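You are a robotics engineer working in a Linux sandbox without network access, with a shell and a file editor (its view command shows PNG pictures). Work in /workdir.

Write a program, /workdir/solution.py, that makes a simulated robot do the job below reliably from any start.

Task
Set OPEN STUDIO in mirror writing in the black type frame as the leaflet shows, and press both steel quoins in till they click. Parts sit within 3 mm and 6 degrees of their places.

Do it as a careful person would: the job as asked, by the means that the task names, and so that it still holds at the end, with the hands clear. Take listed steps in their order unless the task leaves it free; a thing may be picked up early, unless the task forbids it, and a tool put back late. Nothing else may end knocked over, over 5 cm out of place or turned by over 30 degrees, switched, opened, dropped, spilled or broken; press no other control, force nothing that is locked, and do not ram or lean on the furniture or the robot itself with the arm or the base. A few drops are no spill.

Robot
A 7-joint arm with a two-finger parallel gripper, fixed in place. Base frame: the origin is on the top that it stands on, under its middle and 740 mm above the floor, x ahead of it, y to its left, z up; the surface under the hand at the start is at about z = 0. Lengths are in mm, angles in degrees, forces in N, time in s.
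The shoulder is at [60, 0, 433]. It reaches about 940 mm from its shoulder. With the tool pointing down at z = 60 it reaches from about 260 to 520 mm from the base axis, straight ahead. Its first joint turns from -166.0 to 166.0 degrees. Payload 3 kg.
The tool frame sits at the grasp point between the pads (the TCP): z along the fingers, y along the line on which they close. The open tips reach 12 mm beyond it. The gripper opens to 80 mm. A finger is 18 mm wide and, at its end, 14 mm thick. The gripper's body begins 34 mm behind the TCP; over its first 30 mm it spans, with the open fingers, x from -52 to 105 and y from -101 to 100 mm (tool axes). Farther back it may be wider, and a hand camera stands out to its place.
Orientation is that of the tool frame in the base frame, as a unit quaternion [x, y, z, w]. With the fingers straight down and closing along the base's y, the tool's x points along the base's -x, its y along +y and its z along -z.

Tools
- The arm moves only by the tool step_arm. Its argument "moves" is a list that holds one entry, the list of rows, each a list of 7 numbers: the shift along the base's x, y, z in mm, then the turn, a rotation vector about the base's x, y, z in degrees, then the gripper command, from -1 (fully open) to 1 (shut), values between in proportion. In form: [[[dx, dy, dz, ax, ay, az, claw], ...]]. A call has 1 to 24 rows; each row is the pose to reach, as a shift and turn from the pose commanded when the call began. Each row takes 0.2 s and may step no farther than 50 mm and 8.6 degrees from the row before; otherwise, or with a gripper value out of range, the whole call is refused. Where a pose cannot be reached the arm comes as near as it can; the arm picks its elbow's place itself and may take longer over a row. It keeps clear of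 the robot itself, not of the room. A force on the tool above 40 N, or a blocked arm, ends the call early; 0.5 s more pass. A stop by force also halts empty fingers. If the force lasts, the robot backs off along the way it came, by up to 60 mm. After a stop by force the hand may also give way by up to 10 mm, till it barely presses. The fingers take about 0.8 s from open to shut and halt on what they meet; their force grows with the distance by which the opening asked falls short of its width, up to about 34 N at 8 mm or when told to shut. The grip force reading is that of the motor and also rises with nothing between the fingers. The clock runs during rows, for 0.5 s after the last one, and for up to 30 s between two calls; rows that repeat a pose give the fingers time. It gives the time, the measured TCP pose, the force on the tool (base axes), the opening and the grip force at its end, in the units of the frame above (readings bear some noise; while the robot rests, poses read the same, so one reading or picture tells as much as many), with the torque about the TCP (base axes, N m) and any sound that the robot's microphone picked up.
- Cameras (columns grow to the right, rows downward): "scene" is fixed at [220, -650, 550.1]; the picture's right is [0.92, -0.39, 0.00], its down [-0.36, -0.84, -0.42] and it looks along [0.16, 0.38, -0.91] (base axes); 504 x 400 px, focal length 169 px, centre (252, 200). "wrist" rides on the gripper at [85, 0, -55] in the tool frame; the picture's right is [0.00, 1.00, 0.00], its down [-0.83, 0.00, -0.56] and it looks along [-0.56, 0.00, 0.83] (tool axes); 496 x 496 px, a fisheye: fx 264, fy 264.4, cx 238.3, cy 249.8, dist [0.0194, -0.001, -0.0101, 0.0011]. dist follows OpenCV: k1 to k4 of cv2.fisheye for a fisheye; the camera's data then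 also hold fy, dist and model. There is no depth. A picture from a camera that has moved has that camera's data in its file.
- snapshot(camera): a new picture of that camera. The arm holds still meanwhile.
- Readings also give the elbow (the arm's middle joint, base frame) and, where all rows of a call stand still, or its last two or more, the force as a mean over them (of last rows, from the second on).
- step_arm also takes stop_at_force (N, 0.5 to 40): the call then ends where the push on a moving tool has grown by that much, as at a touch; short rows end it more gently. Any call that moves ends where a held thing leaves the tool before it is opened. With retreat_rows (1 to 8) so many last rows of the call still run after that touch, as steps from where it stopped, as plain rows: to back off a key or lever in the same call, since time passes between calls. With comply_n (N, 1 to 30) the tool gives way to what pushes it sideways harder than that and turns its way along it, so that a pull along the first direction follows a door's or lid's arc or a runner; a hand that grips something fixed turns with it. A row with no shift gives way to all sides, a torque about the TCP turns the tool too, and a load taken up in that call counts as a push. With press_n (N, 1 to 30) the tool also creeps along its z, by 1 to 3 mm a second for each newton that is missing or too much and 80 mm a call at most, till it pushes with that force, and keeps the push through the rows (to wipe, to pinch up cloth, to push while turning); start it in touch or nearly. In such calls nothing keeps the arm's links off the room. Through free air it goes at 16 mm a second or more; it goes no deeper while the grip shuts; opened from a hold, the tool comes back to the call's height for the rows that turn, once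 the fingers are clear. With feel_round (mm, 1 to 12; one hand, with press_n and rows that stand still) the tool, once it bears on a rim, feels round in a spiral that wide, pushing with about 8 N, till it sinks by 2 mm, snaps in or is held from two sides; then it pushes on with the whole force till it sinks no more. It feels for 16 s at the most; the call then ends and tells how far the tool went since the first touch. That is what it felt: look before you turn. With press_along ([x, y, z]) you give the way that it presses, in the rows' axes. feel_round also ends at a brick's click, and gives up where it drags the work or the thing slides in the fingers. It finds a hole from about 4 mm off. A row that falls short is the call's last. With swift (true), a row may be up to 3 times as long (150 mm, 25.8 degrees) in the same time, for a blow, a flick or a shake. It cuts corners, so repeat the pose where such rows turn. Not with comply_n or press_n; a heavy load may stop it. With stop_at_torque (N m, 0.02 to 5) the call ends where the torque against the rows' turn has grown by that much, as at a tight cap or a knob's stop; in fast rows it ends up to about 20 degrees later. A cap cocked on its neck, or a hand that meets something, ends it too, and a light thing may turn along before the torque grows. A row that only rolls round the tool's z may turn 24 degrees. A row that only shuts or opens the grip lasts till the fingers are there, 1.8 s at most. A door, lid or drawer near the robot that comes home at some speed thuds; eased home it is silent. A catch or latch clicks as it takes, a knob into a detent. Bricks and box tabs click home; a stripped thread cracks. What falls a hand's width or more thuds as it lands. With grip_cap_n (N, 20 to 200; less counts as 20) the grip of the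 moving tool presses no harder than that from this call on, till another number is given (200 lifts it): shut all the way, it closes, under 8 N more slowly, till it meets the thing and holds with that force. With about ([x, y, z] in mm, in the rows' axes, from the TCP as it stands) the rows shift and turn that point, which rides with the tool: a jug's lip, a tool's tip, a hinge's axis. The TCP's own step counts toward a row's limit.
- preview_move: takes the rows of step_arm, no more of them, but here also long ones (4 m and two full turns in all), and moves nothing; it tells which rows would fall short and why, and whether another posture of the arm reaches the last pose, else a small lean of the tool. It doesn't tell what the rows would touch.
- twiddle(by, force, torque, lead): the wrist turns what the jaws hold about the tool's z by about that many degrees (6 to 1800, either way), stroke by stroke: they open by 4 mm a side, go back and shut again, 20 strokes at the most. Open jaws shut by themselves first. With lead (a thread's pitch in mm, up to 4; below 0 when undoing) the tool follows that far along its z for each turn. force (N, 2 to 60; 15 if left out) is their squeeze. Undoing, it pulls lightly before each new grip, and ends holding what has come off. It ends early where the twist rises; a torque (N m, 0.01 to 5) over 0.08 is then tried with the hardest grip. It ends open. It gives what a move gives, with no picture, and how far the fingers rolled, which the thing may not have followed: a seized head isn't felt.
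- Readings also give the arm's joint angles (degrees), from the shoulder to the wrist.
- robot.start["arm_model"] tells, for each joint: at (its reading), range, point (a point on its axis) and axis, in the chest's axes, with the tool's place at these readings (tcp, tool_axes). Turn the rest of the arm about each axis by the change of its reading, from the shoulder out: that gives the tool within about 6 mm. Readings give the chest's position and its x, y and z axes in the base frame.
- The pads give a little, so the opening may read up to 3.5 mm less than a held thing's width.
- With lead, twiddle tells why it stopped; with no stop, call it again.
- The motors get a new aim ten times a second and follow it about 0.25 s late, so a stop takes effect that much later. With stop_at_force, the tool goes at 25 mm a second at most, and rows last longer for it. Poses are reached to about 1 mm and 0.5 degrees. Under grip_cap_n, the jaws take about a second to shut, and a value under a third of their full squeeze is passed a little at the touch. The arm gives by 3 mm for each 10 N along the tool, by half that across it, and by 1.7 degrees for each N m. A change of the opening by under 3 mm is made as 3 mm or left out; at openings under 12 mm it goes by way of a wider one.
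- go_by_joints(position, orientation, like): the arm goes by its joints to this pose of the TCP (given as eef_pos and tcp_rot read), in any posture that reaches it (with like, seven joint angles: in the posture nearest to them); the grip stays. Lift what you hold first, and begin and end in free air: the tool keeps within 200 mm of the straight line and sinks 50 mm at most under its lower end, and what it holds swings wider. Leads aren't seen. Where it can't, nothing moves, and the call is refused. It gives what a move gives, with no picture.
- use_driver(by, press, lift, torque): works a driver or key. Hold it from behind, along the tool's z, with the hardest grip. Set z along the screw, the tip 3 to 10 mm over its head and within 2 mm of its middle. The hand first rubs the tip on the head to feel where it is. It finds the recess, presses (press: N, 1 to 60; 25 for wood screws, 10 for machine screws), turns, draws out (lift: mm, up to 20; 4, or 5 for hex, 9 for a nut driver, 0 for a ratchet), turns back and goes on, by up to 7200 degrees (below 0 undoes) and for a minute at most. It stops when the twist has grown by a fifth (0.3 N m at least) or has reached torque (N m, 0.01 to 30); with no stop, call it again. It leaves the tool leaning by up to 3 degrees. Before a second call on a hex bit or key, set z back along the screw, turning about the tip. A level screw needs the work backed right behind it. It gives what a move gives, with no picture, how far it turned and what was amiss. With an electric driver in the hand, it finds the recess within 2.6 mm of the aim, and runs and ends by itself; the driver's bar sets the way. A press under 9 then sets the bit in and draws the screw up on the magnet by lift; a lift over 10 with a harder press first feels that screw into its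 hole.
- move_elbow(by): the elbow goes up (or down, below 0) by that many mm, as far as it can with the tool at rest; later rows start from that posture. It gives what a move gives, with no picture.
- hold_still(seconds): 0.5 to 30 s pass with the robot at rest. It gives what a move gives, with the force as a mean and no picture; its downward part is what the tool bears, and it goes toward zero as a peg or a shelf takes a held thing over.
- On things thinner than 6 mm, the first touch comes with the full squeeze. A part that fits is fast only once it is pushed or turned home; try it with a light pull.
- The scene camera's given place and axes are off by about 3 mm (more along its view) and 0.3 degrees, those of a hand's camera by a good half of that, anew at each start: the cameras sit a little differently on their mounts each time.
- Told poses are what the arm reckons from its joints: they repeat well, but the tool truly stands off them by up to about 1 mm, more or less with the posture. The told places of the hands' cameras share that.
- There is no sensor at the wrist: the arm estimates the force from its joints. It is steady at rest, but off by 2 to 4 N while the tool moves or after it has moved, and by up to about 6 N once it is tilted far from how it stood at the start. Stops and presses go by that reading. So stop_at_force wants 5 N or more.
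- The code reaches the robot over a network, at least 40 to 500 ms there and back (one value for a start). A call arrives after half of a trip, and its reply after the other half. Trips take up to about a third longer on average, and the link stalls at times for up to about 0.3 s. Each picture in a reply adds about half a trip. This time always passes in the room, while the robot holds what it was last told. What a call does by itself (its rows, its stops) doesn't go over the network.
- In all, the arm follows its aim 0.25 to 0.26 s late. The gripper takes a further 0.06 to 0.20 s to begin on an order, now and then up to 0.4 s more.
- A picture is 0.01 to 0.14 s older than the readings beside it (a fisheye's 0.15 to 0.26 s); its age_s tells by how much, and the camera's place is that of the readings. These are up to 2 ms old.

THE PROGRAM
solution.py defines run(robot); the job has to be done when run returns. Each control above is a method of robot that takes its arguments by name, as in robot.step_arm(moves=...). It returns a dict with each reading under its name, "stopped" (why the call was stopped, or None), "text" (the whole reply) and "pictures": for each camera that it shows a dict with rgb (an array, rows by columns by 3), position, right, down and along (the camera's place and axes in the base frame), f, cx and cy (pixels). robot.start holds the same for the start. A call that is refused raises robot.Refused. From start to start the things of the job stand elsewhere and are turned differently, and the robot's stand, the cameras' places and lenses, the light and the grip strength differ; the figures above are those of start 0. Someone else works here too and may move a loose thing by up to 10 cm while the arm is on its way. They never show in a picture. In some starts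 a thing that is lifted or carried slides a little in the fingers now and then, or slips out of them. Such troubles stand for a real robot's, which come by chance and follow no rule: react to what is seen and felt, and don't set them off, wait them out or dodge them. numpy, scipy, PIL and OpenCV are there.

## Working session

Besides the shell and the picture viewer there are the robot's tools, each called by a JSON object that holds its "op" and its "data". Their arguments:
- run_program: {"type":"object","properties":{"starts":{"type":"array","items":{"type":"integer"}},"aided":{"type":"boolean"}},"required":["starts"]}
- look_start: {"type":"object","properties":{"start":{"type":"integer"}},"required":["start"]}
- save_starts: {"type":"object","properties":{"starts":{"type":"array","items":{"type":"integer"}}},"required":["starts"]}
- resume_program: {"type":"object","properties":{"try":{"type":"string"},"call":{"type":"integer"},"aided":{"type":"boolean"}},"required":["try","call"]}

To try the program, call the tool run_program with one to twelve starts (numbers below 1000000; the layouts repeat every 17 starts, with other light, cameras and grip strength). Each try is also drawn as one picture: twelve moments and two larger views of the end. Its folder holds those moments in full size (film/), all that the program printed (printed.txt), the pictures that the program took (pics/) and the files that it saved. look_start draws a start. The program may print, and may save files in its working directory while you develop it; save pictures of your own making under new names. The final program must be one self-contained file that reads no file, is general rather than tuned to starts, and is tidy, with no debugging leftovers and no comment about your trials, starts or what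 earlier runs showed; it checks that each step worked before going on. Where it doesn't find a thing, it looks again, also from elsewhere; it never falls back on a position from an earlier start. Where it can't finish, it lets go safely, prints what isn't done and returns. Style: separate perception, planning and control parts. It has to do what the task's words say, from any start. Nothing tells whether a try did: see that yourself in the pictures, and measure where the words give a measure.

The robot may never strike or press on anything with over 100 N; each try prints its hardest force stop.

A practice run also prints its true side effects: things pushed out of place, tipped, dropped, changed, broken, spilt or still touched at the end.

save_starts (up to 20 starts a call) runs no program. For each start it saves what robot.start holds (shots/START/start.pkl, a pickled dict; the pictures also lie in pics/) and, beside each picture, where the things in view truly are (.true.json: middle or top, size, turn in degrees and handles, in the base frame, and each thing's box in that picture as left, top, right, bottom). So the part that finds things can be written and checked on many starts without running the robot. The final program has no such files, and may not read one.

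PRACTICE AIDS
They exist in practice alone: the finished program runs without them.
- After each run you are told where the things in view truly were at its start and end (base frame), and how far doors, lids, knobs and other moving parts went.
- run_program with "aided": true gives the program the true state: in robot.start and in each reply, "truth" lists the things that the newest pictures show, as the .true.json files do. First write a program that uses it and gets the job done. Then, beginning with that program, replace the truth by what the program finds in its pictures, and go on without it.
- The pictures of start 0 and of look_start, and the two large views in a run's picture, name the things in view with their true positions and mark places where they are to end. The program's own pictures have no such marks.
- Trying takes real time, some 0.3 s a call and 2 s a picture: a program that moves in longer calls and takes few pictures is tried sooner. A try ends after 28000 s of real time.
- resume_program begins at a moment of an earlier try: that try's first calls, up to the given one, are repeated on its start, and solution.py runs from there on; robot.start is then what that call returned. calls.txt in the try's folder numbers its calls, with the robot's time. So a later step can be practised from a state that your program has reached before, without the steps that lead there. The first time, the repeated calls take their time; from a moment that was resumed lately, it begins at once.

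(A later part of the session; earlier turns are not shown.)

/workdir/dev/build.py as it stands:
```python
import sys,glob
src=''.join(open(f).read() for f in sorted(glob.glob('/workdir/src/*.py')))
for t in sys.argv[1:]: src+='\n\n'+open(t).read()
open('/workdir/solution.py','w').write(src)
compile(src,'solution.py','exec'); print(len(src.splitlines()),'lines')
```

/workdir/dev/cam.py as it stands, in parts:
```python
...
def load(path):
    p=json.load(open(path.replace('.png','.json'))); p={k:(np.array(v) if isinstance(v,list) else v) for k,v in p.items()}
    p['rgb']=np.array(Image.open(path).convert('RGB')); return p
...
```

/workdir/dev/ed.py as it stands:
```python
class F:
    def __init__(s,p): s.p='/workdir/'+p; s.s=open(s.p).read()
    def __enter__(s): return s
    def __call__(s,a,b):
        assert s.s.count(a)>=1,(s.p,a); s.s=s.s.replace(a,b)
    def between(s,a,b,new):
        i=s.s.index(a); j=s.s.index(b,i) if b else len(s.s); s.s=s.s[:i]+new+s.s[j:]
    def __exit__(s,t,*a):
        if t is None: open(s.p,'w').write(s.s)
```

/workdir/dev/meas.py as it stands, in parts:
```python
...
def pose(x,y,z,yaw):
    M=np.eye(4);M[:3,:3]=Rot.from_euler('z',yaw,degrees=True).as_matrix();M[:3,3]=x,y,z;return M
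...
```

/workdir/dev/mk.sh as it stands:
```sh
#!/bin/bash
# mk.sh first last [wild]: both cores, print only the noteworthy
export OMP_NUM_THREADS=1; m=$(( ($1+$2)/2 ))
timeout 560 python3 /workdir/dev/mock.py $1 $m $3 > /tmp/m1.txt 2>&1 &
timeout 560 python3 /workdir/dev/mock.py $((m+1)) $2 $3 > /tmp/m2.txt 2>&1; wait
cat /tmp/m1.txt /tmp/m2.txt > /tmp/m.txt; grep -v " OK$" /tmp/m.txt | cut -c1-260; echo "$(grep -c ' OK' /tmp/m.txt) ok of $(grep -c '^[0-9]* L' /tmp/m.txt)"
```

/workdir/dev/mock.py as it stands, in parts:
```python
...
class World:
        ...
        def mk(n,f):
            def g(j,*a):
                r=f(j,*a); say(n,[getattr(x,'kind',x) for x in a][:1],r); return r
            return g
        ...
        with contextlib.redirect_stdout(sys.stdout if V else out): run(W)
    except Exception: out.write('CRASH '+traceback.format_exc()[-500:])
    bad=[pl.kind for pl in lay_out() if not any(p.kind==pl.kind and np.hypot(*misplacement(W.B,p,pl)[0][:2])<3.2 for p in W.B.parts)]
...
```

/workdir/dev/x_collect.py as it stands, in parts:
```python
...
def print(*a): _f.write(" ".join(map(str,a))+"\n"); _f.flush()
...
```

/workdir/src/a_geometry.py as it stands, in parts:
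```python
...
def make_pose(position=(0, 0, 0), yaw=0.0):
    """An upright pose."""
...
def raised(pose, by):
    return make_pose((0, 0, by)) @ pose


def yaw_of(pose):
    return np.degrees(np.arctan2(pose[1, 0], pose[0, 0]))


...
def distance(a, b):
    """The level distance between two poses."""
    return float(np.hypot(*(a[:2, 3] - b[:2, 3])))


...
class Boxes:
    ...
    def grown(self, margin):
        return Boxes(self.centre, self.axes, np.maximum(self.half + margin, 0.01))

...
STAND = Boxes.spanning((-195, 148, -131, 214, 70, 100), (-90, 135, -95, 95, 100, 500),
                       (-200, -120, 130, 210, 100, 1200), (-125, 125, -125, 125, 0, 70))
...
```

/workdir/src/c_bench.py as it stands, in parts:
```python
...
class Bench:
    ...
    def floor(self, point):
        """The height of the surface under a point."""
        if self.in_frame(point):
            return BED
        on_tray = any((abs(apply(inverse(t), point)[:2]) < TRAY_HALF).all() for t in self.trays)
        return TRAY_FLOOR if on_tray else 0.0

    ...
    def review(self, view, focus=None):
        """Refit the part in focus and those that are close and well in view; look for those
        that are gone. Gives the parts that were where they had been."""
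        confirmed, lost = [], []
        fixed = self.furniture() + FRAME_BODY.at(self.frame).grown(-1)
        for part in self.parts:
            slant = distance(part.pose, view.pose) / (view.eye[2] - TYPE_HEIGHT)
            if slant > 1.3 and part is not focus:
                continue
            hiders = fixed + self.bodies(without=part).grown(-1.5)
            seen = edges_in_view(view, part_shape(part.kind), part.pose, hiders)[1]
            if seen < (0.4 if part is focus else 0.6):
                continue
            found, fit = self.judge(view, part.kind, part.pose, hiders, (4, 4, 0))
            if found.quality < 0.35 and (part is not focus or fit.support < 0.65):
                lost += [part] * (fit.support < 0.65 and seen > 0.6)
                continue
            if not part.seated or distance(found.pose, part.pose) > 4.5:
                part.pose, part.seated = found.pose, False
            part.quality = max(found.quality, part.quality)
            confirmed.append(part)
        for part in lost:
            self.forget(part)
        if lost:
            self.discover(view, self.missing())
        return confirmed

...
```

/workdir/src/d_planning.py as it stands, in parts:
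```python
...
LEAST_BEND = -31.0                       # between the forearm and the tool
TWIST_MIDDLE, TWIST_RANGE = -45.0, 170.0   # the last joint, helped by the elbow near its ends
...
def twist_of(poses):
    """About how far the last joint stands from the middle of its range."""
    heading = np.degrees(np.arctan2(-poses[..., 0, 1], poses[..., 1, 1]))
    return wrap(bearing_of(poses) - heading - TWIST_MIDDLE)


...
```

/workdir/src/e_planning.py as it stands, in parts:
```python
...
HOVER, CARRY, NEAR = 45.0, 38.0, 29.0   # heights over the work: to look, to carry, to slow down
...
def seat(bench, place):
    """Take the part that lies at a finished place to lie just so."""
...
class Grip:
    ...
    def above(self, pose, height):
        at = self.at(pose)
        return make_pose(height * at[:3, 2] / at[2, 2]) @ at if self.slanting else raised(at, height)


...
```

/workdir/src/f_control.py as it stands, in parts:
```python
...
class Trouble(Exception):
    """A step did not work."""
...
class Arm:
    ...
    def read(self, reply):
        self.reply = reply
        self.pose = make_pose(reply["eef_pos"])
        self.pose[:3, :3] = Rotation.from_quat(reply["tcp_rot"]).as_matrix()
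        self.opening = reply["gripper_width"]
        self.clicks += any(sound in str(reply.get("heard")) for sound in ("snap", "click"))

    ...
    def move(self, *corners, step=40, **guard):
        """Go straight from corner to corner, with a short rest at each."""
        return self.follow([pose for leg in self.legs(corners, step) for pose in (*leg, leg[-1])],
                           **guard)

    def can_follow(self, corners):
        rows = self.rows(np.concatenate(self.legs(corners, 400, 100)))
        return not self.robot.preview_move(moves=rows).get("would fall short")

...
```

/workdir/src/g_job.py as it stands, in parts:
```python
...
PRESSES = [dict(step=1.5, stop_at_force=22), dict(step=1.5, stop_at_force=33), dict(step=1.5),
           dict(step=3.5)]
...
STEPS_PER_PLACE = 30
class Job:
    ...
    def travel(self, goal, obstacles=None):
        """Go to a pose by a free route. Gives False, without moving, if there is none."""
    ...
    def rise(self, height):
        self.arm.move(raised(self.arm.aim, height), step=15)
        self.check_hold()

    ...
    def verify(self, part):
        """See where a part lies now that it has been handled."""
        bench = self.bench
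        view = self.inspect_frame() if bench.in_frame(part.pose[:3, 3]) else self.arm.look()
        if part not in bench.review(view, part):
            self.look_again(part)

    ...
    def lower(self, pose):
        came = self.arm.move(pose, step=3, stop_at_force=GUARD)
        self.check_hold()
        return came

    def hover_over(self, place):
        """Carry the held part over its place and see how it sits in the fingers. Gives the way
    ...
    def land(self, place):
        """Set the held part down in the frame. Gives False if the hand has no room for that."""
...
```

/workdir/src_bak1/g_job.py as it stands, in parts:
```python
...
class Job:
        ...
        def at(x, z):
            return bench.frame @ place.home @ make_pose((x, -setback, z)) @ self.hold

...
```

```bash
cd /workdir && cat > /tmp/e.py <<'EOF'
exec(open('/workdir/dev/ed.py').read())
with F('src/c_bench.py') as f:
    f('''    seated: bool = False   # at its place, where only a clear shift counts
''','''    seated: bool = False   # at its place, where only a clear shift counts
    failed: tuple = ()     # holds in which it could not be taken where it lies
''')
with F('src/e_planning.py') as f:
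    f('''def free_spots(''','''def untried_first(part, options):
    """Grips in their order, but those last that have already failed on this part."""
    def failures(grip):
        return sum(np.array_equal(grip.hold, hold) for hold in part.failed)

    return sorted(islice(options, 30), key=failures) if part.failed else options


def free_spots(''')
with F('src/g_job.py') as f:
    f('''            for grip in islice(options(), 8):''','''            for grip in islice(untried_first(part, options()), 8):''')
    f('''            raise Trouble(f"the fingers met something''','''            part.failed += (grip.hold,)
            raise Trouble(f"the fingers met something''')
    f('''        part.pose = make_pose((*pose[:2, 3], self.bench.floor(pose[:3, 3])), yaw_of(pose))
''','''        part.pose = make_pose((*pose[:2, 3], self.bench.floor(pose[:3, 3])), yaw_of(pose))
        part.failed = ()
''')
EOF
python3 /tmp/e.py && python3 dev/build.py && bash dev/mk.sh 200 233
```

```text
1847 lines
200 L13 3s 262 FAIL CRASH   File "/workdir/dev/mock.py", line 131, in <module>
    with contextlib.redirect_stdout(sys.stdout if V else out): run(W)
                                                               ~~~^^^
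  File "<string>", line 1841, in run
  File "<string>", line 1811, in set_forme
  File "<string>", line 1794, in advance
  File "<string>", line 1647, in take
  File "<string>", line 1636, in approach
  File "<string>", line 862, in review
TypeError: can't multiply sequence by non-int of type 'numpy.bool'['U', 'D']
202 L15 3s 181 FAIL CRASH   File "/workdir/dev/mock.py", line 131, in <module>
    with contextlib.redirect_stdout(sys.stdout if V else out): run(W)
                                                               ~~~^^^
  File "<string>", line 1841, in run
  File "<string>", line 1811, in set_forme
  File "<string>", line 1794, in advance
  File "<string>", line 1647, in take
  File "<string>", line 1636, in approach
  File "<string>", line 862, in review
TypeError: can't multiply sequence by non-int of type 'numpy.bool'['narrow spacer', 'S']
203 L16 0s 4 FAIL CRASH   File "/workdir/dev/mock.py", line 131, in <module>
    with contextlib.redirect_stdout(sys.stdout if V else out): run(W)
                                                               ~~~^^^
  File "<string>", line 1841, in run
  File "<string>", line 1811, in set_forme
  File "<string>", line 1794, in advance
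  File "<string>", line 1647, in take
  File "<string>", line 1636, in approach
  File "<string>", line 862, in review
TypeError: can't multiply sequence by non-int of type 'numpy.bool'['leaf', 'O']
204 L0 4s 301 FAIL CRASH   File "/workdir/dev/mock.py", line 131, in <module>
    with contextlib.redirect_stdout(sys.stdout if V else out): run(W)
                                                               ~~~^^^
  File "<string>", line 1841, in run
  File "<string>", line 1811, in set_forme
  File "<string>", line 1794, in advance
  File "<string>", line 1647, in take
  File "<string>", line 1636, in approach
  File "<string>", line 862, in review
TypeError: can't multiply sequence by non-int of type 'numpy.bool'['I', 'O']
205 L1 2s 167 FAIL CRASH   File "/workdir/dev/mock.py", line 131, in <module>
    with contextlib.redirect_stdout(sys.stdout if V else out): run(W)
                                                               ~~~^^^
  File "<string>", line 1841, in run
  File "<string>", line 1811, in set_forme
  File "<string>", line 1794, in advance
  File "<string>", line 1647, in take
  File "<string>", line 1636, in approach
  File "<string>", line 862, in review
TypeError: can't multiply sequence by non-int of type 'numpy.bool'['narrow spacer', 'S']
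206 L2 8s 420 FAIL CRASH   File "/workdir/dev/mock.py", line 131, in <module>
    with contextlib.redirect_stdout(sys.stdout if V else out): run(W)
                                                               ~~~^^^
  File "<string>", line 1841, in run
  File "<string>", line 1811, in set_forme
  File "<string>", line 1794, in advance
  File "<string>", line 1647, in take
  File "<string>", line 1636, in approach
  File "<string>", line 862, in review
TypeError: can't multiply sequence by non-int of type 'numpy.bool'['quoin']
207 L3 3s 210 FAIL CRASH   File "/workdir/dev/mock.py", line 131, in <module>
    with contextlib.redirect_stdout(sys.stdout if V else out): run(W)
                                                               ~~~^^^
  File "<string>", line 1841, in run
  File "<string>", line 1811, in set_forme
  File "<string>", line 1796, in advance
  File "<string>", line 1647, in take
  File "<string>", line 1636, in approach
  File "<string>", line 862, in review
TypeError: can't multiply sequence by non-int of type 'numpy.bool'['S', 'T']
209 L5 5s 394 FAIL CRASH   File "/workdir/dev/mock.py", line 131, in <module>
    with contextlib.redirect_stdout(sys.stdout if V else out): run(W)
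                                                               ~~~^^^
  File "<string>", line 1841, in run
  File "<string>", line 1811, in set_forme
  File "<string>", line 1794, in advance
  File "<string>", line 1647, in take
  File "<string>", line 1636, in approach
  File "<string>", line 862, in review
TypeError: can't multiply sequence by non-int of type 'numpy.bool'['quoin', 'quoin']
210 L6 2s 154 FAIL CRASH   File "/workdir/dev/mock.py", line 131, in <module>
    with contextlib.redirect_stdout(sys.stdout if V else out): run(W)
                                                               ~~~^^^
  File "<string>", line 1841, in run
  File "<string>", line 1811, in set_forme
  File "<string>", line 1794, in advance
  File "<string>", line 1647, in take
  File "<string>", line 1636, in approach
  File "<string>", line 862, in review
TypeError: can't multiply sequence by non-int of type 'numpy.bool'['leaf', 'narrow spacer']
211 L7 3s 219 FAIL CRASH   File "/workdir/dev/mock.py", line 131, in <module>
    with contextlib.redirect_stdout(sys.stdout if V else out): run(W)
                                                               ~~~^^^
  File "<string>", line 1841, in run
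  File "<string>", line 1811, in set_forme
  File "<string>", line 1796, in advance
  File "<string>", line 1647, in take
  File "<string>", line 1636, in approach
  File "<string>", line 862, in review
TypeError: can't multiply sequence by non-int of type 'numpy.bool'['T', 'U']
213 L9 2s 192 FAIL CRASH   File "/workdir/dev/mock.py", line 131, in <module>
    with contextlib.redirect_stdout(sys.stdout if V else out): run(W)
                                                               ~~~^^^
  File "<string>", line 1841, in run
  File "<string>", line 1811, in set_forme
  File "<string>", line 1794, in advance
  File "<string>", line 1647, in take
  File "<string>", line 1636, in approach
  File "<string>", line 862, in review
TypeError: can't multiply sequence by non-int of type 'numpy.bool'['S', 'T']
215 L11 5s 323 FAIL Stopped: the leaf part could not be set: None.['leaf', 'narrow spacer'] leaf could not be set: None x1;
217 L13 3s 262 FAIL CRASH   File "/workdir/dev/mock.py", line 131, in <module>
    with contextlib.redirect_stdout(sys.stdout if V else out): run(W)
                                                               ~~~^^^
  File "<string>", line 1841, in run
  File "<string>", line 1811, in set_forme
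  File "<string>", line 1794, in advance
  File "<string>", line 1647, in take
  File "<string>", line 1636, in approach
  File "<string>", line 862, in review
TypeError: can't multiply sequence by non-int of type 'numpy.bool'['U', 'D']
218 L14 2s 112 FAIL CRASH   File "/workdir/dev/mock.py", line 131, in <module>
    with contextlib.redirect_stdout(sys.stdout if V else out): run(W)
                                                               ~~~^^^
  File "<string>", line 1841, in run
  File "<string>", line 1811, in set_forme
  File "<string>", line 1794, in advance
  File "<string>", line 1647, in take
  File "<string>", line 1636, in approach
  File "<string>", line 862, in review
TypeError: can't multiply sequence by non-int of type 'numpy.bool'['N', 'leaf']
219 L15 0s 4 FAIL CRASH   File "/workdir/dev/mock.py", line 131, in <module>
    with contextlib.redirect_stdout(sys.stdout if V else out): run(W)
                                                               ~~~^^^
  File "<string>", line 1841, in run
  File "<string>", line 1811, in set_forme
  File "<string>", line 1794, in advance
  File "<string>", line 1647, in take
  File "<string>", line 1636, in approach
  File "<string>", line 862, in review
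TypeError: can't multiply sequence by non-int of type 'numpy.bool'['leaf', 'O']
220 L16 3s 209 FAIL CRASH   File "/workdir/dev/mock.py", line 131, in <module>
    with contextlib.redirect_stdout(sys.stdout if V else out): run(W)
                                                               ~~~^^^
  File "<string>", line 1841, in run
  File "<string>", line 1811, in set_forme
  File "<string>", line 1794, in advance
  File "<string>", line 1647, in take
  File "<string>", line 1636, in approach
  File "<string>", line 862, in review
TypeError: can't multiply sequence by non-int of type 'numpy.bool'['S', 'T']
221 L0 4s 274 FAIL CRASH   File "/workdir/dev/mock.py", line 131, in <module>
    with contextlib.redirect_stdout(sys.stdout if V else out): run(W)
                                                               ~~~^^^
  File "<string>", line 1841, in run
  File "<string>", line 1811, in set_forme
  File "<string>", line 1794, in advance
  File "<string>", line 1647, in take
  File "<string>", line 1636, in approach
  File "<string>", line 862, in review
TypeError: can't multiply sequence by non-int of type 'numpy.bool'['D', 'I']
222 L1 2s 112 FAIL CRASH   File "/workdir/dev/mock.py", line 131, in <module>
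    with contextlib.redirect_stdout(sys.stdout if V else out): run(W)
                                                               ~~~^^^
  File "<string>", line 1841, in run
  File "<string>", line 1811, in set_forme
  File "<string>", line 1794, in advance
  File "<string>", line 1647, in take
  File "<string>", line 1636, in approach
  File "<string>", line 862, in review
TypeError: can't multiply sequence by non-int of type 'numpy.bool'['N', 'leaf']
224 L3 2s 85 FAIL CRASH   File "/workdir/dev/mock.py", line 131, in <module>
    with contextlib.redirect_stdout(sys.stdout if V else out): run(W)
                                                               ~~~^^^
  File "<string>", line 1841, in run
  File "<string>", line 1811, in set_forme
  File "<string>", line 1796, in advance
  File "<string>", line 1647, in take
  File "<string>", line 1636, in approach
  File "<string>", line 862, in review
TypeError: can't multiply sequence by non-int of type 'numpy.bool'['E', 'N']
225 L4 0s 4 FAIL CRASH   File "/workdir/dev/mock.py", line 131, in <module>
    with contextlib.redirect_stdout(sys.stdout if V else out): run(W)
                                                               ~~~^^^
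  File "<string>", line 1841, in run
  File "<string>", line 1811, in set_forme
  File "<string>", line 1794, in advance
  File "<string>", line 1647, in take
  File "<string>", line 1636, in approach
  File "<string>", line 862, in review
TypeError: can't multiply sequence by non-int of type 'numpy.bool'['leaf', 'O']
227 L6 0s 4 FAIL CRASH   File "/workdir/dev/mock.py", line 131, in <module>
    with contextlib.redirect_stdout(sys.stdout if V else out): run(W)
                                                               ~~~^^^
  File "<string>", line 1841, in run
  File "<string>", line 1811, in set_forme
  File "<string>", line 1794, in advance
  File "<string>", line 1647, in take
  File "<string>", line 1636, in approach
  File "<string>", line 862, in review
TypeError: can't multiply sequence by non-int of type 'numpy.bool'['leaf', 'O']
228 L7 4s 287 FAIL CRASH   File "/workdir/dev/mock.py", line 131, in <module>
    with contextlib.redirect_stdout(sys.stdout if V else out): run(W)
                                                               ~~~^^^
  File "<string>", line 1841, in run
  File "<string>", line 1811, in set_forme
  File "<string>", line 1794, in advance
  File "<string>", line 1647, in take
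  File "<string>", line 1636, in approach
  File "<string>", line 862, in review
TypeError: can't multiply sequence by non-int of type 'numpy.bool'['D', 'I']
229 L8 2s 128 FAIL CRASH   File "/workdir/dev/mock.py", line 131, in <module>
    with contextlib.redirect_stdout(sys.stdout if V else out): run(W)
                                                               ~~~^^^
  File "<string>", line 1841, in run
  File "<string>", line 1811, in set_forme
  File "<string>", line 1794, in advance
  File "<string>", line 1647, in take
  File "<string>", line 1636, in approach
  File "<string>", line 862, in review
TypeError: can't multiply sequence by non-int of type 'numpy.bool'['N', 'leaf']
230 L9 4s 343 FAIL CRASH   File "/workdir/dev/mock.py", line 131, in <module>
    with contextlib.redirect_stdout(sys.stdout if V else out): run(W)
                                                               ~~~^^^
  File "<string>", line 1841, in run
  File "<string>", line 1811, in set_forme
  File "<string>", line 1794, in advance
  File "<string>", line 1647, in take
  File "<string>", line 1636, in approach
  File "<string>", line 862, in review
TypeError: can't multiply sequence by non-int of type 'numpy.bool'['O', 'wide spacer']
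231 L10 6s 470 OK quoin met something in frame x1;
232 L11 6s 322 FAIL Stopped: the leaf part could not be set: None.['leaf', 'narrow spacer'] leaf could not be set: None x1;
233 L12 1s 128 FAIL CRASH 1, in <module>
    with contextlib.redirect_stdout(sys.stdout if V else out): run(W)
                                                               ~~~^^^
  File "<string>", line 1841, in run
  File "<string>", line 1811, in set_forme
  File "<string>", line 1784, in advance
  File "<string>", line 1728, in land
  File "<string>", line 1675, in let_go
  File "<string>", line 1611, in verify
  File "<string>", line 862, in review
TypeError: can't multiply sequence by non-int of type 'numpy.bool'['N', 'leaf']
8 ok of 34
```

```bash
cd /workdir && cat > /tmp/e.py <<'EOF'
exec(open('/workdir/dev/ed.py').read())
with F('src/c_bench.py') as f:
    f.between('''            if found.quality < 0.35 and (part is not focus''','''        for part in lost:''','''            if found.quality > 0.35 or (part is focus and fit.support > 0.65):
                if not part.seated or distance(found.pose, part.pose) > 4.5:
                    part.pose, part.seated = found.pose, False
                part.quality = max(found.quality, part.quality)
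                confirmed.append(part)
            elif fit.support < 0.65 and seen > 0.6:
                lost.append(part)
''')
with F('dev/mock.py') as f: f("traceback.format_exc()[-500:]","traceback.format_exc()[-160:].replace('\\n','|')")
with F('dev/mk.sh') as f: f("cut -c1-260","cut -c1-240 | head -12")
EOF
python3 /tmp/e.py && python3 dev/build.py && bash dev/mk.sh 200 233;  OMP_NUM_THREADS=1 V=1 D=1 python3 dev/mock.py 215 215 | tail -12 | cut -c1-900
```

```text
1847 lines
202 L15 8s 569 FAIL Stopped: the wide spacer part could not be set: None.['wide spacer', 'quoin'] wide spacer could not be set: None x1;
215 L11 6s 323 FAIL Stopped: the leaf part could not be set: None.['leaf', 'narrow spacer'] leaf could not be set: None x1;
219 L15 9s 577 FAIL Stopped: the wide spacer part could not be set: None.['wide spacer', 'quoin'] wide spacer could not be set: None x1;
231 L10 6s 470 OK quoin met something in frame x1;
232 L11 6s 322 FAIL Stopped: the leaf part could not be set: None.['leaf', 'narrow spacer'] leaf could not be set: None x1;
30 ok of 34
294 put_aside ['leaf'] None
301 grasp leaf (351.4,11.5,5.3|-44.9) ax 0 lean 0 z 25 twist 2
308 put_aside ['leaf'] None
315 grasp leaf (352.5,10.8,5.3|-45.3) ax 0 lean 0 z 25 twist 2
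322 put_aside ['leaf'] None
322 TROUBLE the leaf part could not be set: None
Stopped: the leaf part could not be set: None.
Not done: leaf, narrow spacer, S, T, U, D, I, O, wide spacer, quoin, quoin
215 L11 6s 323 FAIL ['leaf', 'narrow spacer'] leaf could not be set: None x1;
place leaf (-67.0,47.8,3.0|0.0) part (352.3,12.1,5.3|-45.0) (-122.0,-160.5,5.3|-105.1) frame (274.0,197.9,0.0|60.1) setbacks [] landing grips 0
['le(68.7,47.8,3.0|0.0)', 'O(41.5,47.8,3.0|-0.0)', 'P(12.5,47.8,3.0|-0.0)', 'E(-11.1,47.8,3.0|0.0)', 'N(-38.7,47.8,3.0|-0.0)']
 z16 sb19 tw30 False [np.int64(0), np.int64(3)] [0]; z16 sb31 tw27 False [np.int64(0)] [0]; z16 sb46 tw23 False [np.int64(0)] [0]; z16 sb58 tw20 False [np.int64(0)] [0]; z16 sb19 tw-150 False [np.int64(0)] [0]; z16 sb31 tw-153 False [np.int64(0)] [0]; z16 sb46 tw-157 False [np.int64(0)] [0]; z16 sb58 tw-160 False [np.int64(0)] [0]; z20 sb19 tw30 False [np.int64(0), np.int64(3)] [0]; z20 sb31 tw27 False [np.int64(0)] [0]; z20 sb46 tw23 False [np.int64(0)] [0]; z20 sb58 tw20 False [np.int64(0)] [0]; z20 sb19 tw-150 False [np.int64(0)] [0]; z20 sb31 tw-153 False [np.int64(0)] [0]; z20 sb46 tw-157 False [np.int64(0)] [0]; z20 sb58 tw-160 False [np.int64(0)] [0]; z24 sb19 tw30 False [np.int64(0), np.int64(3)] [0]; z24 sb31 tw27 False [np.int64(0)] [0]; z24 sb46 tw23 False [np.int64(0)] [0]; z24 sb58 tw20 False [np.int64(0)] [0]; z24 sb19 tw-150 False [np.int64(0)] [0]; z24 sb31 tw-153 False [
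```

```bash
cd /workdir && cat > /tmp/e.py <<'EOF'
exec(open('/workdir/dev/ed.py').read())
with F('src/d_planning.py') as f:
    f('''    """Whether the arm reaches each pose, with `spare` mm and twice as many degrees to spare."""''',
      '''    """Whether the arm reaches each pose, with `spare` mm and twice as many degrees to spare.
    With nothing to spare, the wrist may have to turn over."""''')
    f('''            & (bend > LEAST_BEND + spare / 2) & (abs(twist_of(poses)) < TWIST_RANGE - 2 * spare))''',
      '''            & (abs(twist_of(poses)) < TWIST_RANGE - 2 * spare) & ((bend > LEAST_BEND) | (spare <= 0)))''')
    f("LEAST_BEND = -31.0 ","LEAST_BEND = -30.0 ")
with F('src/c_bench.py') as f:
    f("# holds in which it could not be taken where it lies","# holds in which it could not be taken or set down")
with F('src/g_job.py') as f:
    f('''    def travel(self, goal, obstacles=None):
        """Go to a pose by a free route. Gives False, without moving, if there is none."""''',
      '''    def travel(self, goal, *then, obstacles=None):
        """Go to a pose by a free route, such that the arm can go on to the poses `then`.
        Gives False, without moving, if there is no such route."""''')
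    f("if arm.can_follow(route):","if arm.can_follow([*route, *then]):")
    f("self.travel(goal, known)","self.travel(goal, obstacles=known)")
    f("self.travel(pose, STAND.grown(4))","self.travel(pose, obstacles=STAND.grown(4))")
    f("self.travel(grip.above(part.pose, HOVER))","self.travel(grip.above(part.pose, HOVER), grip.at(part.pose))")
    f("self.travel(raised(pose @ self.hold, CARRY))","self.travel(raised(pose @ self.hold, CARRY), pose @ self.hold)")
    f("self.travel(raised(way[0], CARRY - NEAR))","self.travel(raised(way[0], CARRY - NEAR), way[-1])")
    f("self.travel(raised(start, NEAR))","self.travel(raised(start, NEAR), start, end)")
    f("self.travel(raised(top, NEAR))","self.travel(raised(top, NEAR), raised(top, -10))")
    f("        part.failed = ()\n","")
    f('''or not self.land(place):
''','''or not self.land(place):
                self.held.failed += (self.grip.hold,)
''')
EOF
python3 /tmp/e.py && python3 dev/build.py && bash dev/mk.sh 200 233; python3 dev/build.py dev/hooks.py
```

```text
1849 lines
215 L11 7s 485 OK leaf met something in frame x1;
231 L10 6s 470 OK quoin met something in frame x1;
34 ok of 34
1940 lines
```

{"op": "run_program", "data": {"starts": [102,115,117], "aided": true}}

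```text
start 102: the program ran to its end; ended at 859 s after 533 calls; force stops 0; side effects: none; picture: runs/023_start102/film.png
truly, at the start (base frame, mm): type frame middle [311.0, -456.0, 9.0], turned -89.0 degrees; leaf block middle [321.0, -280.0, 17.0], turned -90.0 degrees; letter o block middle [321.0, -200.0, 17.0], turned -91.0 degrees; letter p block middle [241.0, -201.0, 17.0], turned -94.0 degrees; letter e block middle [401.0, -280.0, 17.0], turned -86.0 degrees; letter n block middle [401.0, -200.0, 17.0], turned -95.0 degrees; leaf block middle [230.0, -640.0, 17.0], turned -90.0 degrees; letter s block middle [241.0, -281.0, 17.0], turned -86.0 degrees; letter t block middle [321.0, -120.0, 17.0], turned -94.0 degrees; letter u block middle [105.0, -710.0, 12.0], turned 114.0 degrees; letter d block middle [401.0, -120.0, 17.0], turned -89.0 degrees; letter i block middle [165.0, -210.0, 12.0], turned 157.0 degrees; letter o block middle [230.0, -760.0, 17.0], turned -91.0 degrees; narrow spacer bar middle [295.0, -705.0, 13.0], turned -90.0 degrees; wide spacer bar middle [345.0, -705.0, 13.0], turned -90.0 degrees; spring quoin middle [400.0, -650.0, 14.0], turned -90.0 degrees
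truly, at the end (base frame, mm): type frame middle [311.0, -457.0, 9.0], turned -89.0 degrees; leaf block middle [360.0, -525.0, 15.0], turned -89.0 degrees; letter o block middle [360.0, -497.0, 15.0], turned -89.0 degrees; letter p block middle [360.0, -468.0, 15.0], turned -89.0 degrees; letter e block middle [359.0, -445.0, 15.0], turned -89.0 degrees; letter n block middle [359.0, -417.0, 15.0], turned -89.0 degrees; leaf block middle [358.0, -388.0, 15.0], turned -89.0 degrees; letter s block middle [306.0, -523.0, 15.0], turned -89.0 degrees; letter t block middle [306.0, -497.0, 15.0], turned -89.0 degrees; letter u block middle [306.0, -471.0, 15.0], turned -89.0 degrees; letter d block middle [305.0, -441.0, 15.0], turned -89.0 degrees; letter i block middle [305.0, -419.0, 15.0], turned 91.0 degrees; letter o block middle [304.0, -395.0, 15.0], turned -89.0 degrees; narrow spacer bar middle [332.0, -456.0, 11.0], turned -89.0 degrees; wide spacer bar middle [276.0, -457.0, 11.0], turned -89.0 degrees; spring quoin middle [255.0, -496.0, 12.0], turned -90.0 degrees
OPEN STUDIO is set and both quoins have clicked.

start 115: the program ran to its end; ended at 782 s after 516 calls; force stops 0; side effects: none; picture: runs/023_start115/film.png
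truly, at the start (base frame, mm): type frame middle [448.0, 335.0, 9.0], turned 84.0 degrees; leaf block middle [280.0, 315.0, 17.0], turned 0.0 degrees; letter o block middle [200.0, 315.0, 17.0], turned -1.0 degrees; letter p block middle [178.0, 257.0, 17.0], turned 5.0 degrees; letter e block middle [280.0, 395.0, 17.0], turned 4.0 degrees; letter n block middle [200.0, 395.0, 17.0], turned -5.0 degrees; leaf block middle [640.0, 230.0, 17.0], turned 0.0 degrees; letter s block middle [280.0, 235.0, 17.0], turned 4.0 degrees; letter t block middle [120.0, 315.0, 17.0], turned -4.0 degrees; letter u block middle [788.0, 239.0, 17.0], turned 55.0 degrees; letter d block middle [120.0, 395.0, 17.0], turned 1.0 degrees; letter i block middle [96.0, 230.0, 17.0], turned 124.0 degrees; letter o block middle [722.0, 135.0, 12.0], turned 105.0 degrees; narrow spacer bar middle [705.0, 295.0, 13.0], turned 0.0 degrees; wide spacer bar middle [705.0, 345.0, 13.0], turned 0.0 degrees; spring quoin middle [650.0, 400.0, 14.0], turned 0.0 degrees
truly, at the end (base frame, mm): type frame middle [448.0, 336.0, 9.0], turned 84.0 degrees; leaf block middle [407.0, 409.0, 15.0], turned -96.0 degrees; letter o block middle [404.0, 382.0, 15.0], turned -96.0 degrees; letter p block middle [401.0, 353.0, 15.0], turned 84.0 degrees; letter e block middle [399.0, 330.0, 15.0], turned 84.0 degrees; letter n block middle [396.0, 303.0, 15.0], turned 84.0 degrees; leaf block middle [393.0, 274.0, 15.0], turned 84.0 degrees; letter s block middle [461.0, 401.0, 15.0], turned 84.0 degrees; letter t block middle [458.0, 375.0, 15.0], turned 84.0 degrees; letter u block middle [455.0, 349.0, 15.0], turned 84.0 degrees; letter d block middle [452.0, 320.0, 15.0], turned 84.0 degrees; letter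 i block middle [450.0, 296.0, 15.0], turned 84.0 degrees; letter o block middle [447.0, 272.0, 15.0], turned 84.0 degrees; narrow spacer bar middle [427.0, 337.0, 11.0], turned 84.0 degrees; wide spacer bar middle [483.0, 332.0, 11.0], turned 84.0 degrees; spring quoin middle [508.0, 369.0, 12.0], turned 84.0 degrees
OPEN STUDIO is set and both quoins have clicked.

start 117: the program ran to its end; ended at 944 s after 599 calls; force stops 7, the hardest at 50 N; side effects: none; picture: runs/023_start117/film.png
truly, at the start (base frame, mm): type frame middle [330.0, -83.0, 9.0], turned -88.0 degrees; leaf block middle [315.0, 120.0, 17.0], turned -90.0 degrees; letter o block middle [315.0, 200.0, 17.0], turned -91.0 degrees; letter p block middle [242.0, 234.0, 17.0], turned -79.0 degrees; letter e block middle [395.0, 120.0, 17.0], turned -86.0 degrees; letter n block middle [395.0, 200.0, 17.0], turned -95.0 degrees; leaf block middle [230.0, -240.0, 17.0], turned -90.0 degrees; letter s block middle [235.0, 120.0, 17.0], turned -86.0 degrees; letter t block middle [315.0, 280.0, 17.0], turned -94.0 degrees; letter u block middle [149.0, -314.0, 12.0], turned 75.0 degrees; letter d block middle [395.0, 280.0, 17.0], turned -89.0 degrees; letter i block middle [253.0, 184.0, 17.0], turned 131.0 degrees; letter o block middle [252.0, -422.0, 17.0], turned -158.0 degrees; narrow spacer bar middle [295.0, -305.0, 13.0], turned -90.0 degrees; wide spacer bar middle [345.0, -305.0, 13.0], turned -90.0 degrees; spring quoin middle [400.0, -250.0, 14.0], turned -90.0 degrees
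truly, at the end (base frame, mm): type frame middle [331.0, -83.0, 9.0], turned -88.0 degrees; leaf block middle [382.0, -150.0, 15.0], turned -88.0 degrees; letter o block middle [381.0, -123.0, 15.0], turned -88.0 degrees; letter p block middle [380.0, -94.0, 15.0], turned -88.0 degrees; letter e block middle [379.0, -70.0, 15.0], turned -88.0 degrees; letter n block middle [378.0, -43.0, 15.0], turned -88.0 degrees; leaf block middle [377.0, -14.0, 15.0], turned -88.0 degrees; letter s block middle [328.0, -150.0, 15.0], turned -88.0 degrees; letter t block middle [327.0, -124.0, 15.0], turned -88.0 degrees; letter u block middle [326.0, -98.0, 15.0], turned -88.0 degrees; letter d block middle [325.0, -68.0, 15.0], turned -88.0 degrees; letter i block middle [324.0, -46.0, 15.0], turned 92.0 degrees; letter o block middle [323.0, -21.0, 15.0], turned -88.0 degrees; narrow spacer bar middle [352.0, -83.0, 11.0], turned -88.0 degrees; wide spacer bar middle [296.0, -85.0, 11.0], turned -88.0 degrees; spring quoin middle [277.0, -125.0, 12.0], turned -88.0 degrees
Stopped: the quoin part could not be set: the quoin did not click.
Not done: quoin
```

```bash
cd /workdir && python3 dev/sum.py runs/023_* | cut -c1-900; awk '/== place 15/{p=1} p' runs/023_start117/dev.txt | cut -c1-175 | head -70
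```

```text
## 023_start102 L0 859s OPEN STUDIO is set and both quoins have clicked.
   346:SLID D (0.2,0.1,-4.4|-0.0,-0.5,-0.0) 0.76; 448:SLID wide spacer (-0.6,0.1,-0.0|-0.0,0.0,-0.1) 0.53; 487:press_in  {'heard': 'snap'} _in F39.3,-56.3,36; 525:press_in  {'heard': 'snap'}  9: GUARD  
   worst [('qu', 76.8, 1), ('qu', 1.3, 1), ('le', 1.3, 0)] frame moved 1
## 023_start115 L13 782s OPEN STUDIO is set and both quoins have clicked.
   128:FRAMEMOVED (0.2,0.3,-0.0|0.5); 135:FRAMEMOVED (-0.3,-0.0,0.0|-0.5); 213:SLID narrow spacer (0.2,-2.2,0.1|0.0,-0.0,-0.1) 0.77; 481:press_in  {'heard': 'snap'}  10: GUARD ; 496:SLID quoin (0.5,-3.0,-0.2|0.2,0.1,-0.0) 0.93; 508:press_in  {'heard': 'snap'}  12: GUARD  (+2 more)
   worst [('qu', 77.9, 0), ('O', 2.8, 0), ('I', 1.6, 0)] frame moved 1
## 023_start117 L15 944s Stopped: the quoin part could not be set: the quoin did not click. | Not done: quoin
   87:FRAMEMOVED (1.3,0.4,-0.0|0.5); 87:SLID leaf (-1.7,-1.7,-1.2|-0.0,-0.1,-0.2) 0.91; 94:FRAMEMOVED (-1.1,-0.6,0.0|-0.5); 264:SLID narrow spacer (2.0,-0.7,-0.8|0.1,-1.0,-0.3) 0.92; 363:SLID U (-2.1,-0.4,-0.0|0.1,0.3,0.0) 0.88; 437:FORGET I (321.9,-44.8,3.0|-87.3); 453:SLID O (-2.1,-0.3,-3.9|0.0,4.1,-0.0) 0.95; 537:press_in  {'heard': 'snap'}  6:  limit at 40 N; 553:lower  {'heard': 'snap'}  11: GUARD ; 570:TROUBLE the quoin did not click; 584:TROUBLE the quoin did not click; 598:TROUBLE the quoin part could not be set: the quoin did not click (+1 more)
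   worst [('qu', 78.9, 0), ('qu', 1.3, 0), ('O', 1.2, 0)] frame moved 1
== place 15 quoin (-38.8,-55.7,3.0|0.0)
541  853s approach F39.2,-56.0,82.1 f 0.5,-1.7,-1.2 w 59.7   
543  855s travel 398.6,-339.1,72.2 f -2.1,0.2,-1.0 w 59.7   [-34, 36, -8, 129, -11, 27, -32]
544  snap 85 approach/_approach
   review qu(0.8,-0.6,0.0|-0.4)
   grip quoin lean 15 drag 0 skew 0 axis 0 h 22
545  857s take 399.5,-338.6,56.3 f -2.0,0.7,-1.8 w 59.7   
546  860s take 399.6,-338.4,27.0 f -2.3,-0.3,-1.9 w 59.7   
547  862s take 399.6,-338.4,27.0 f -1.3,-0.6,-1.6 w 45.5   
548  864s take 399.9,-338.9,65.2 f -4.1,0.1,-5.9 w 45.5   
550  868s travel F-38.5,-54.8,62.9 f 0.8,-2.6,-4.7 w 45.5   [-3, 28, -8, 170, -9, -2, -4]
551  snap 86 inspect_frame/hover_over
   held quoin (-0.6,0.3,-0.1|-0.1,0.1,-0.0) 0.84
552  869s land F-38.7,-55.1,53.3 f 0.3,-3.9,-3.2 w 45.5   
553  872s lower F-38.8,-55.4,26.0 f -0.9,-4.5,-4.3 w 45.5 STOP stopped in row 11: GUARD EXTRA {'heard': 'snap'} 
554  874s let_go F-38.6,-55.0,26.8 f -0.4,-3.8,-2.1 w 51.5   
555  875s rise F-38.0,-55.1,71.9 f -1.6,-3.0,-3.4 w 51.5   
556  snap 87 inspect_frame/verify
   review wiF(-0.0,-34.7,3.0|0.0) quF(-39.2,-57.0,3.4|-0.1)
557  877s press_in F-37.6,-56.0,71.7 f -1.7,-3.0,-3.3 w 0.0   
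559  879s travel F-38.9,-55.7,64.9 f -0.9,-1.7,-2.1 w 0.0   [-3, 29, -9, 172, -10, -11, -4]
560  881s press_in F-39.1,-55.9,39.3 f -0.6,-0.8,-1.4 w 0.0   
561  884s press_in F-39.1,-55.9,34.7 f -0.1,0.0,-0.8 w 0.0 STOP stopped in row 9: GUARD  
562  885s press_in F-39.4,-55.9,38.8 f -1.3,-0.9,-0.8 w 0.0   
563  888s press_in F-39.3,-55.0,35.4 f -0.5,-0.9,-0.2 w 0.0 STOP stopped in row 11: GUARD  
564  889s press_in F-38.6,-57.0,38.2 f 0.2,-1.1,-2.8 w 0.0   
565  892s press_in F-39.2,-56.1,34.8 f 0.1,0.2,-2.2 w 0.0 STOP stopped in row 12: the force on the tool passed its limit at 46 N (the readings are from after the stop); the co
566  893s press_in F-39.3,-57.0,38.2 f 0.5,-0.6,-2.5 w 0.0   
567  895s press_in F-39.3,-55.9,34.9 f 0.9,-0.9,-3.1 w 0.0 STOP stopped in row 7: the force on the tool passed its limit at 46 N (the readings are from after the stop); the co
568  896s press_in F-39.3,-56.0,38.3 f 1.2,-2.3,-2.9 w 0.0   
569  898s rise F-39.2,-56.6,83.7 f 0.4,-1.4,-2.0 w 0.0   
570  snap 88 inspect_frame/verify
   review wiF(-0.0,-34.7,3.0|0.0) quF(-39.2,-57.0,3.4|-0.2)
TROUBLE the quoin did not click
571  900s press_in F-39.2,-56.5,83.7 f 0.3,-1.4,-2.0 w 0.0   
573  901s travel F-38.8,-56.9,63.3 f -0.1,-1.3,-2.6 w 0.0   [-4, 29, -8, 172, -10, -11, -4]
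574  903s press_in F-39.4,-56.3,38.7 f -1.3,-1.1,-2.4 w 0.0   
575  906s press_in F-39.3,-56.0,35.1 f -2.4,-0.6,-2.2 w 0.0 STOP stopped in row 8: GUARD  
576  907s press_in F-39.5,-56.4,38.6 f -3.2,-0.8,-2.1 w 0.0   
577  910s press_in F-39.6,-56.2,35.3 f -2.9,-1.3,-2.5 w 0.0 STOP stopped in row 11: GUARD  
578  911s press_in F-39.0,-56.4,38.0 f -2.5,-1.7,-4.1 w 0.0   
579  914s press_in F-38.9,-55.8,35.0 f -1.6,-0.9,-3.4 w 0.0 STOP stopped in row 12: the force on the tool passed its limit at 43 N (the readings are from after the stop); the 
580  915s press_in F-39.2,-56.1,38.5 f -1.9,-0.3,-3.4 w 0.0   
581  917s press_in F-38.9,-55.6,35.0 f -1.5,0.4,-2.3 w 0.0 STOP stopped in row 6: the force on the tool passed its limit at 46 N (the readings are from after the stop); the co
582  918s press_in F-38.9,-56.5,39.0 f -1.3,-0.1,-2.4 w 0.0   
583  920s rise F-39.4,-56.4,83.5 f -0.5,-2.0,-3.8 w 0.0   
584  snap 89 inspect_frame/verify
   review wiF(-0.0,-34.7,3.0|0.0) quF(-39.2,-57.0,3.4|-0.1)
TROUBLE the quoin did not click
585  921s press_in F-39.1,-56.3,83.4 f -0.5,-1.9,-3.8 w 0.0   
587  923s travel F-38.9,-56.1,63.3 f 2.4,-0.8,-2.4 w 0.0   [-4, 29, -8, 172, -10, -10, -4]
588  925s press_in F-39.3,-56.1,38.7 f -0.1,-1.8,-3.1 w 0.0   
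589  927s press_in F-38.9,-55.0,35.3 f -0.1,-1.3,-2.1 w 0.0 STOP stopped in row 8: GUARD  
590  928s press_in F-39.4,-57.0,38.1 f 0.2,-1.3,-3.5 w 0.0   
591  931s press_in F-39.5,-56.7,35.0 f 1.2,-1.3,4.8 w 0.0 STOP stopped in row 10: GUARD  
592  932s press_in F-38.6,-56.4,39.0 f 1.7,-1.1,-4.6 w 0.0   
593  936s press_in F-38.6,-55.7,34.7 f 1.2,1.2,-0.5 w 0.0 STOP stopped in row 12: the force on the tool passed its limit at 46 N (the readings are from after the stop); the co
594  937s press_in F-39.8,-56.5,38.5 f 0.5,-1.2,-3.8 w 0.0   
595  939s press_in F-39.7,-55.9,34.9 f 0.0,-1.9,-2.8 w 0.0 STOP stopped in row 7: the force on the tool passed its limit at 50 N (the readings are from after the stop); the co
596  940s press_in F-38.9,-56.1,39.1 f 0.0,-2.2,-3.7 w 0.0   
597  942s rise F-39.4,-56.3,84.6 f -1.1,-1.5,-3.6 w 0.0   
598  snap 90 inspect_frame/verify
   review quF(-39.2,-57.2,3.4|-0.1)
TROUBLE the quoin did not click
TROUBLE the quoin part could not be set: the quoin did not click
599  944s rise F-39.5,-55.9,125.9 f -1.6,-0.8,-3.0 w 0.0  EXTRA {'out of reach, approached as far as the arm can': "row 4 (row 4: the arm would meet the robot's body; short by
END wi(-0.0,-34.7,3.0|0.0) na(0.0,21.0,3.0|-0.0) T(40.5,-5.9,3.0|0.0) le(68.8,47.8,3.0|-0.0) le(-67.9,47.7,3.0|-0.0) S(66.3,-5.9,3.0|-0.0) N(-38.7,47.7,3.0|-0.0) O(41.5,47.8,3
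```

```bash
cd /workdir && ls . start0 start0/pics | head -40; python3 - <<'EOF'
import json
d=json.load(open('/workdir/shots/0/pics/000_wrist.true.json')); print(d.keys()); print([t for t in d['things'] if 'frame' in t['name']][:1])
print(json.load(open('/workdir/start0/pics/000_wrist.json')).keys())
EOF
```

```text
.:
dev
pics
runs
shots
solution.py
src
src_bak1
src_bak2
src_bak3
start0
v

start0:
pics

start0/pics:
000_scene.json
000_scene.png
000_wrist.json
000_wrist.png
dict_keys(['time_s', 'things'])
[{'name': 'type frame', 'centre': [311.0, -456.0, 9.0], 'size': [186.0, 164.0, 17.0], 'yaw': -89.0, 'tilt': 0, 'foot_top_z': [0.0, 17.0], 'box': [91, 56, 257, 187]}]
dict_keys(['position', 'right', 'down', 'along', 'f', 'cx', 'cy', 'fy', 'dist', 'model', 'age_s'])
```

View /workdir/runs/023_start115/film.png

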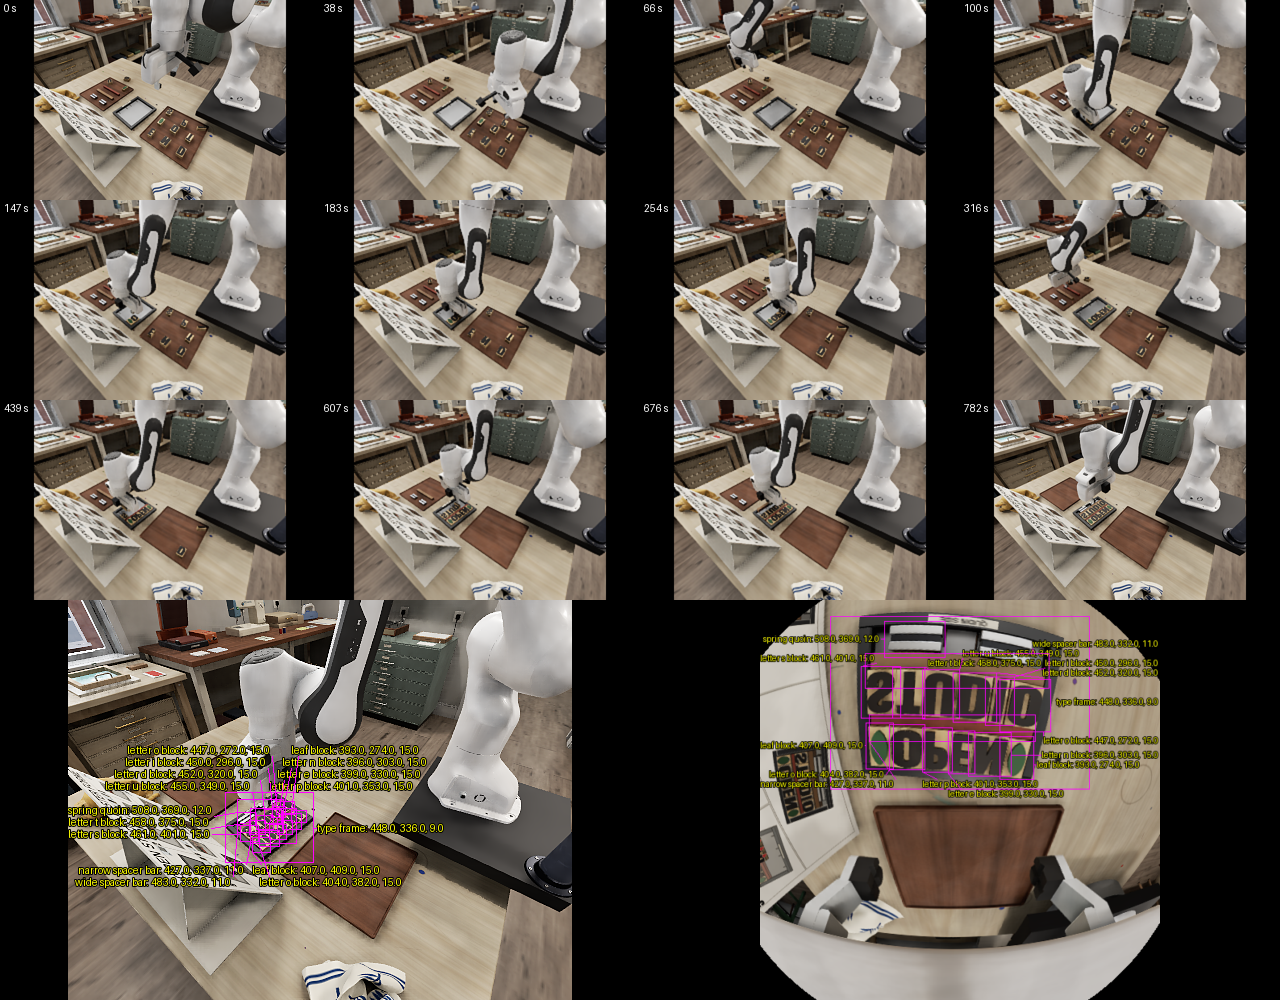

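```bash
cd /workdir && cat > /tmp/e.py <<'EOF'
exec(open('/workdir/dev/ed.py').read())
with F('src/f_control.py') as f:
    f("        self.clicks = 0\n","        self.clicked = False\n")
    f("self.clicks += any(","self.clicked |= any(")
with F('src/g_job.py') as f:
    f.between("        clicks = arm.clicks\n","    # ---- the sequence ----",'''        for press in PRESSES:
            if not arm.clicked:
                arm.move(raised(top, -24), **press)
                arm.move(raised(top, 4), step=4)
        self.rise(HOVER)
        self.verify(part)
        if not arm.clicked:
            place.steps += STEPS_PER_PLACE // 3
            raise Trouble("the quoin did not click")

''')
    f('''            elif not self.lower(pose) and self.arm.pose[2, 3] > poses[-1][2, 3] + 3:
''','''            elif not (self.lower(pose) or arm.clicked) and arm.pose[2, 3] > poses[-1][2, 3] + 3:
''')
    f('''        poses = self.hover_over(place)
        if not poses:
            return False
        self.arm.move(poses[0], step=10)''','''        arm, poses = self.arm, self.hover_over(place)
        if not poses:
            return False
        arm.move(poses[0], step=10)''')
    f("                self.arm.move(pose, step=0.7, stop_at_force=6)","                arm.move(pose, step=0.7, stop_at_force=6)")
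    f("self.rise(poses[0][2, 3] - self.arm.pose[2, 3])","self.rise(poses[0][2, 3] - arm.pose[2, 3])")
    f('''                place.steps += 1
                try:''','''                place.steps, self.arm.clicked = place.steps + 1, False
                try:''')
    f('''                seat(self.bench, place)
''','''                place.locked |= self.arm.clicked
                seat(self.bench, place)
''')
EOF
python3 /tmp/e.py && python3 dev/build.py && bash dev/mk.sh 234 250; python3 dev/build.py dev/hooks.py; sed -n 1,22p runs/023_start102/dev.txt | cut -c1-140
```

```text
1847 lines
17 ok of 17
1938 lines
1  1s rise 317.9,-314.3,340.2 f 1.8,-2.4,-2.4 w 80.1   
3  4s travel 474.2,-150.2,402.5 f -0.4,0.1,-1.0 w 80.1   [-38, -17, 18, 141, 6, 56, -5]
4  5s move_elbow 474.0,-150.5,402.5 f -0.4,0.1,-1.0 w 80.1   [-38, -17, 18, 141, 6, 56, -5]
5  snap 0 spot_trays/survey
7  9s travel 280.3,-381.2,402.9 f 1.9,-0.7,-0.7 w 80.1   [-60, -16, 0, 141, 0, 56, 0]
8  snap 1 spot_trays/survey
10  12s travel 314.8,-458.8,340.2 f 0.7,0.7,-0.2 w 80.1   [-55, 3, -6, 130, 0, 48, -61]
11  snap 2 visit/map_bench
   leaflet (468.8,-435.1,-0.0|-90.9) 0.98
   frame (310.8,-459.5,-0.0|-89.3) 0.93
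13  16s travel F-0.5,0.2,89.8 f 1.5,2.6,-2.2 w 80.1   [-63, 35, 1, 129, -2, 16, -89]
14  snap 3 visit/calibrate
16  22s travel F0.4,-0.1,89.6 f -0.1,1.2,-2.3 w 80.1   [-34, 39, -23, 126, 41, 22, 25]
17  24s travel F-0.0,0.5,89.7 f 0.3,0.5,-2.1 w 80.1   [-27, 42, -28, 125, 49, 25, 56]
18  25s move_elbow F-0.0,-0.0,90.0 f 0.7,-0.2,-1.5 w 80.1   [-41, 37, -16, 127, 31, 19, 68]
19  snap 4 visit/calibrate
21  29s travel F0.2,0.4,90.0 f 1.4,3.8,-1.0 w 80.1   [-59, 35, -2, 129, 4, 16, -3]
22  snap 5 visit/calibrate
24  35s travel F0.2,-0.0,89.9 f 1.7,0.2,-2.9 w 80.1   [-89, 39, 23, 126, -41, 22, -115]
25  37s travel F0.6,-0.2,89.8 f 0.9,1.7,-3.2 w 80.1   [-96, 42, 29, 125, -48, 25, -147]
26  38s move_elbow F-0.0,0.3,89.9 f 1.3,0.2,-3.4 w 80.1   [-83, 38, 17, 127, -31, 19, -158]
27  snap 6 visit/calibrate
```

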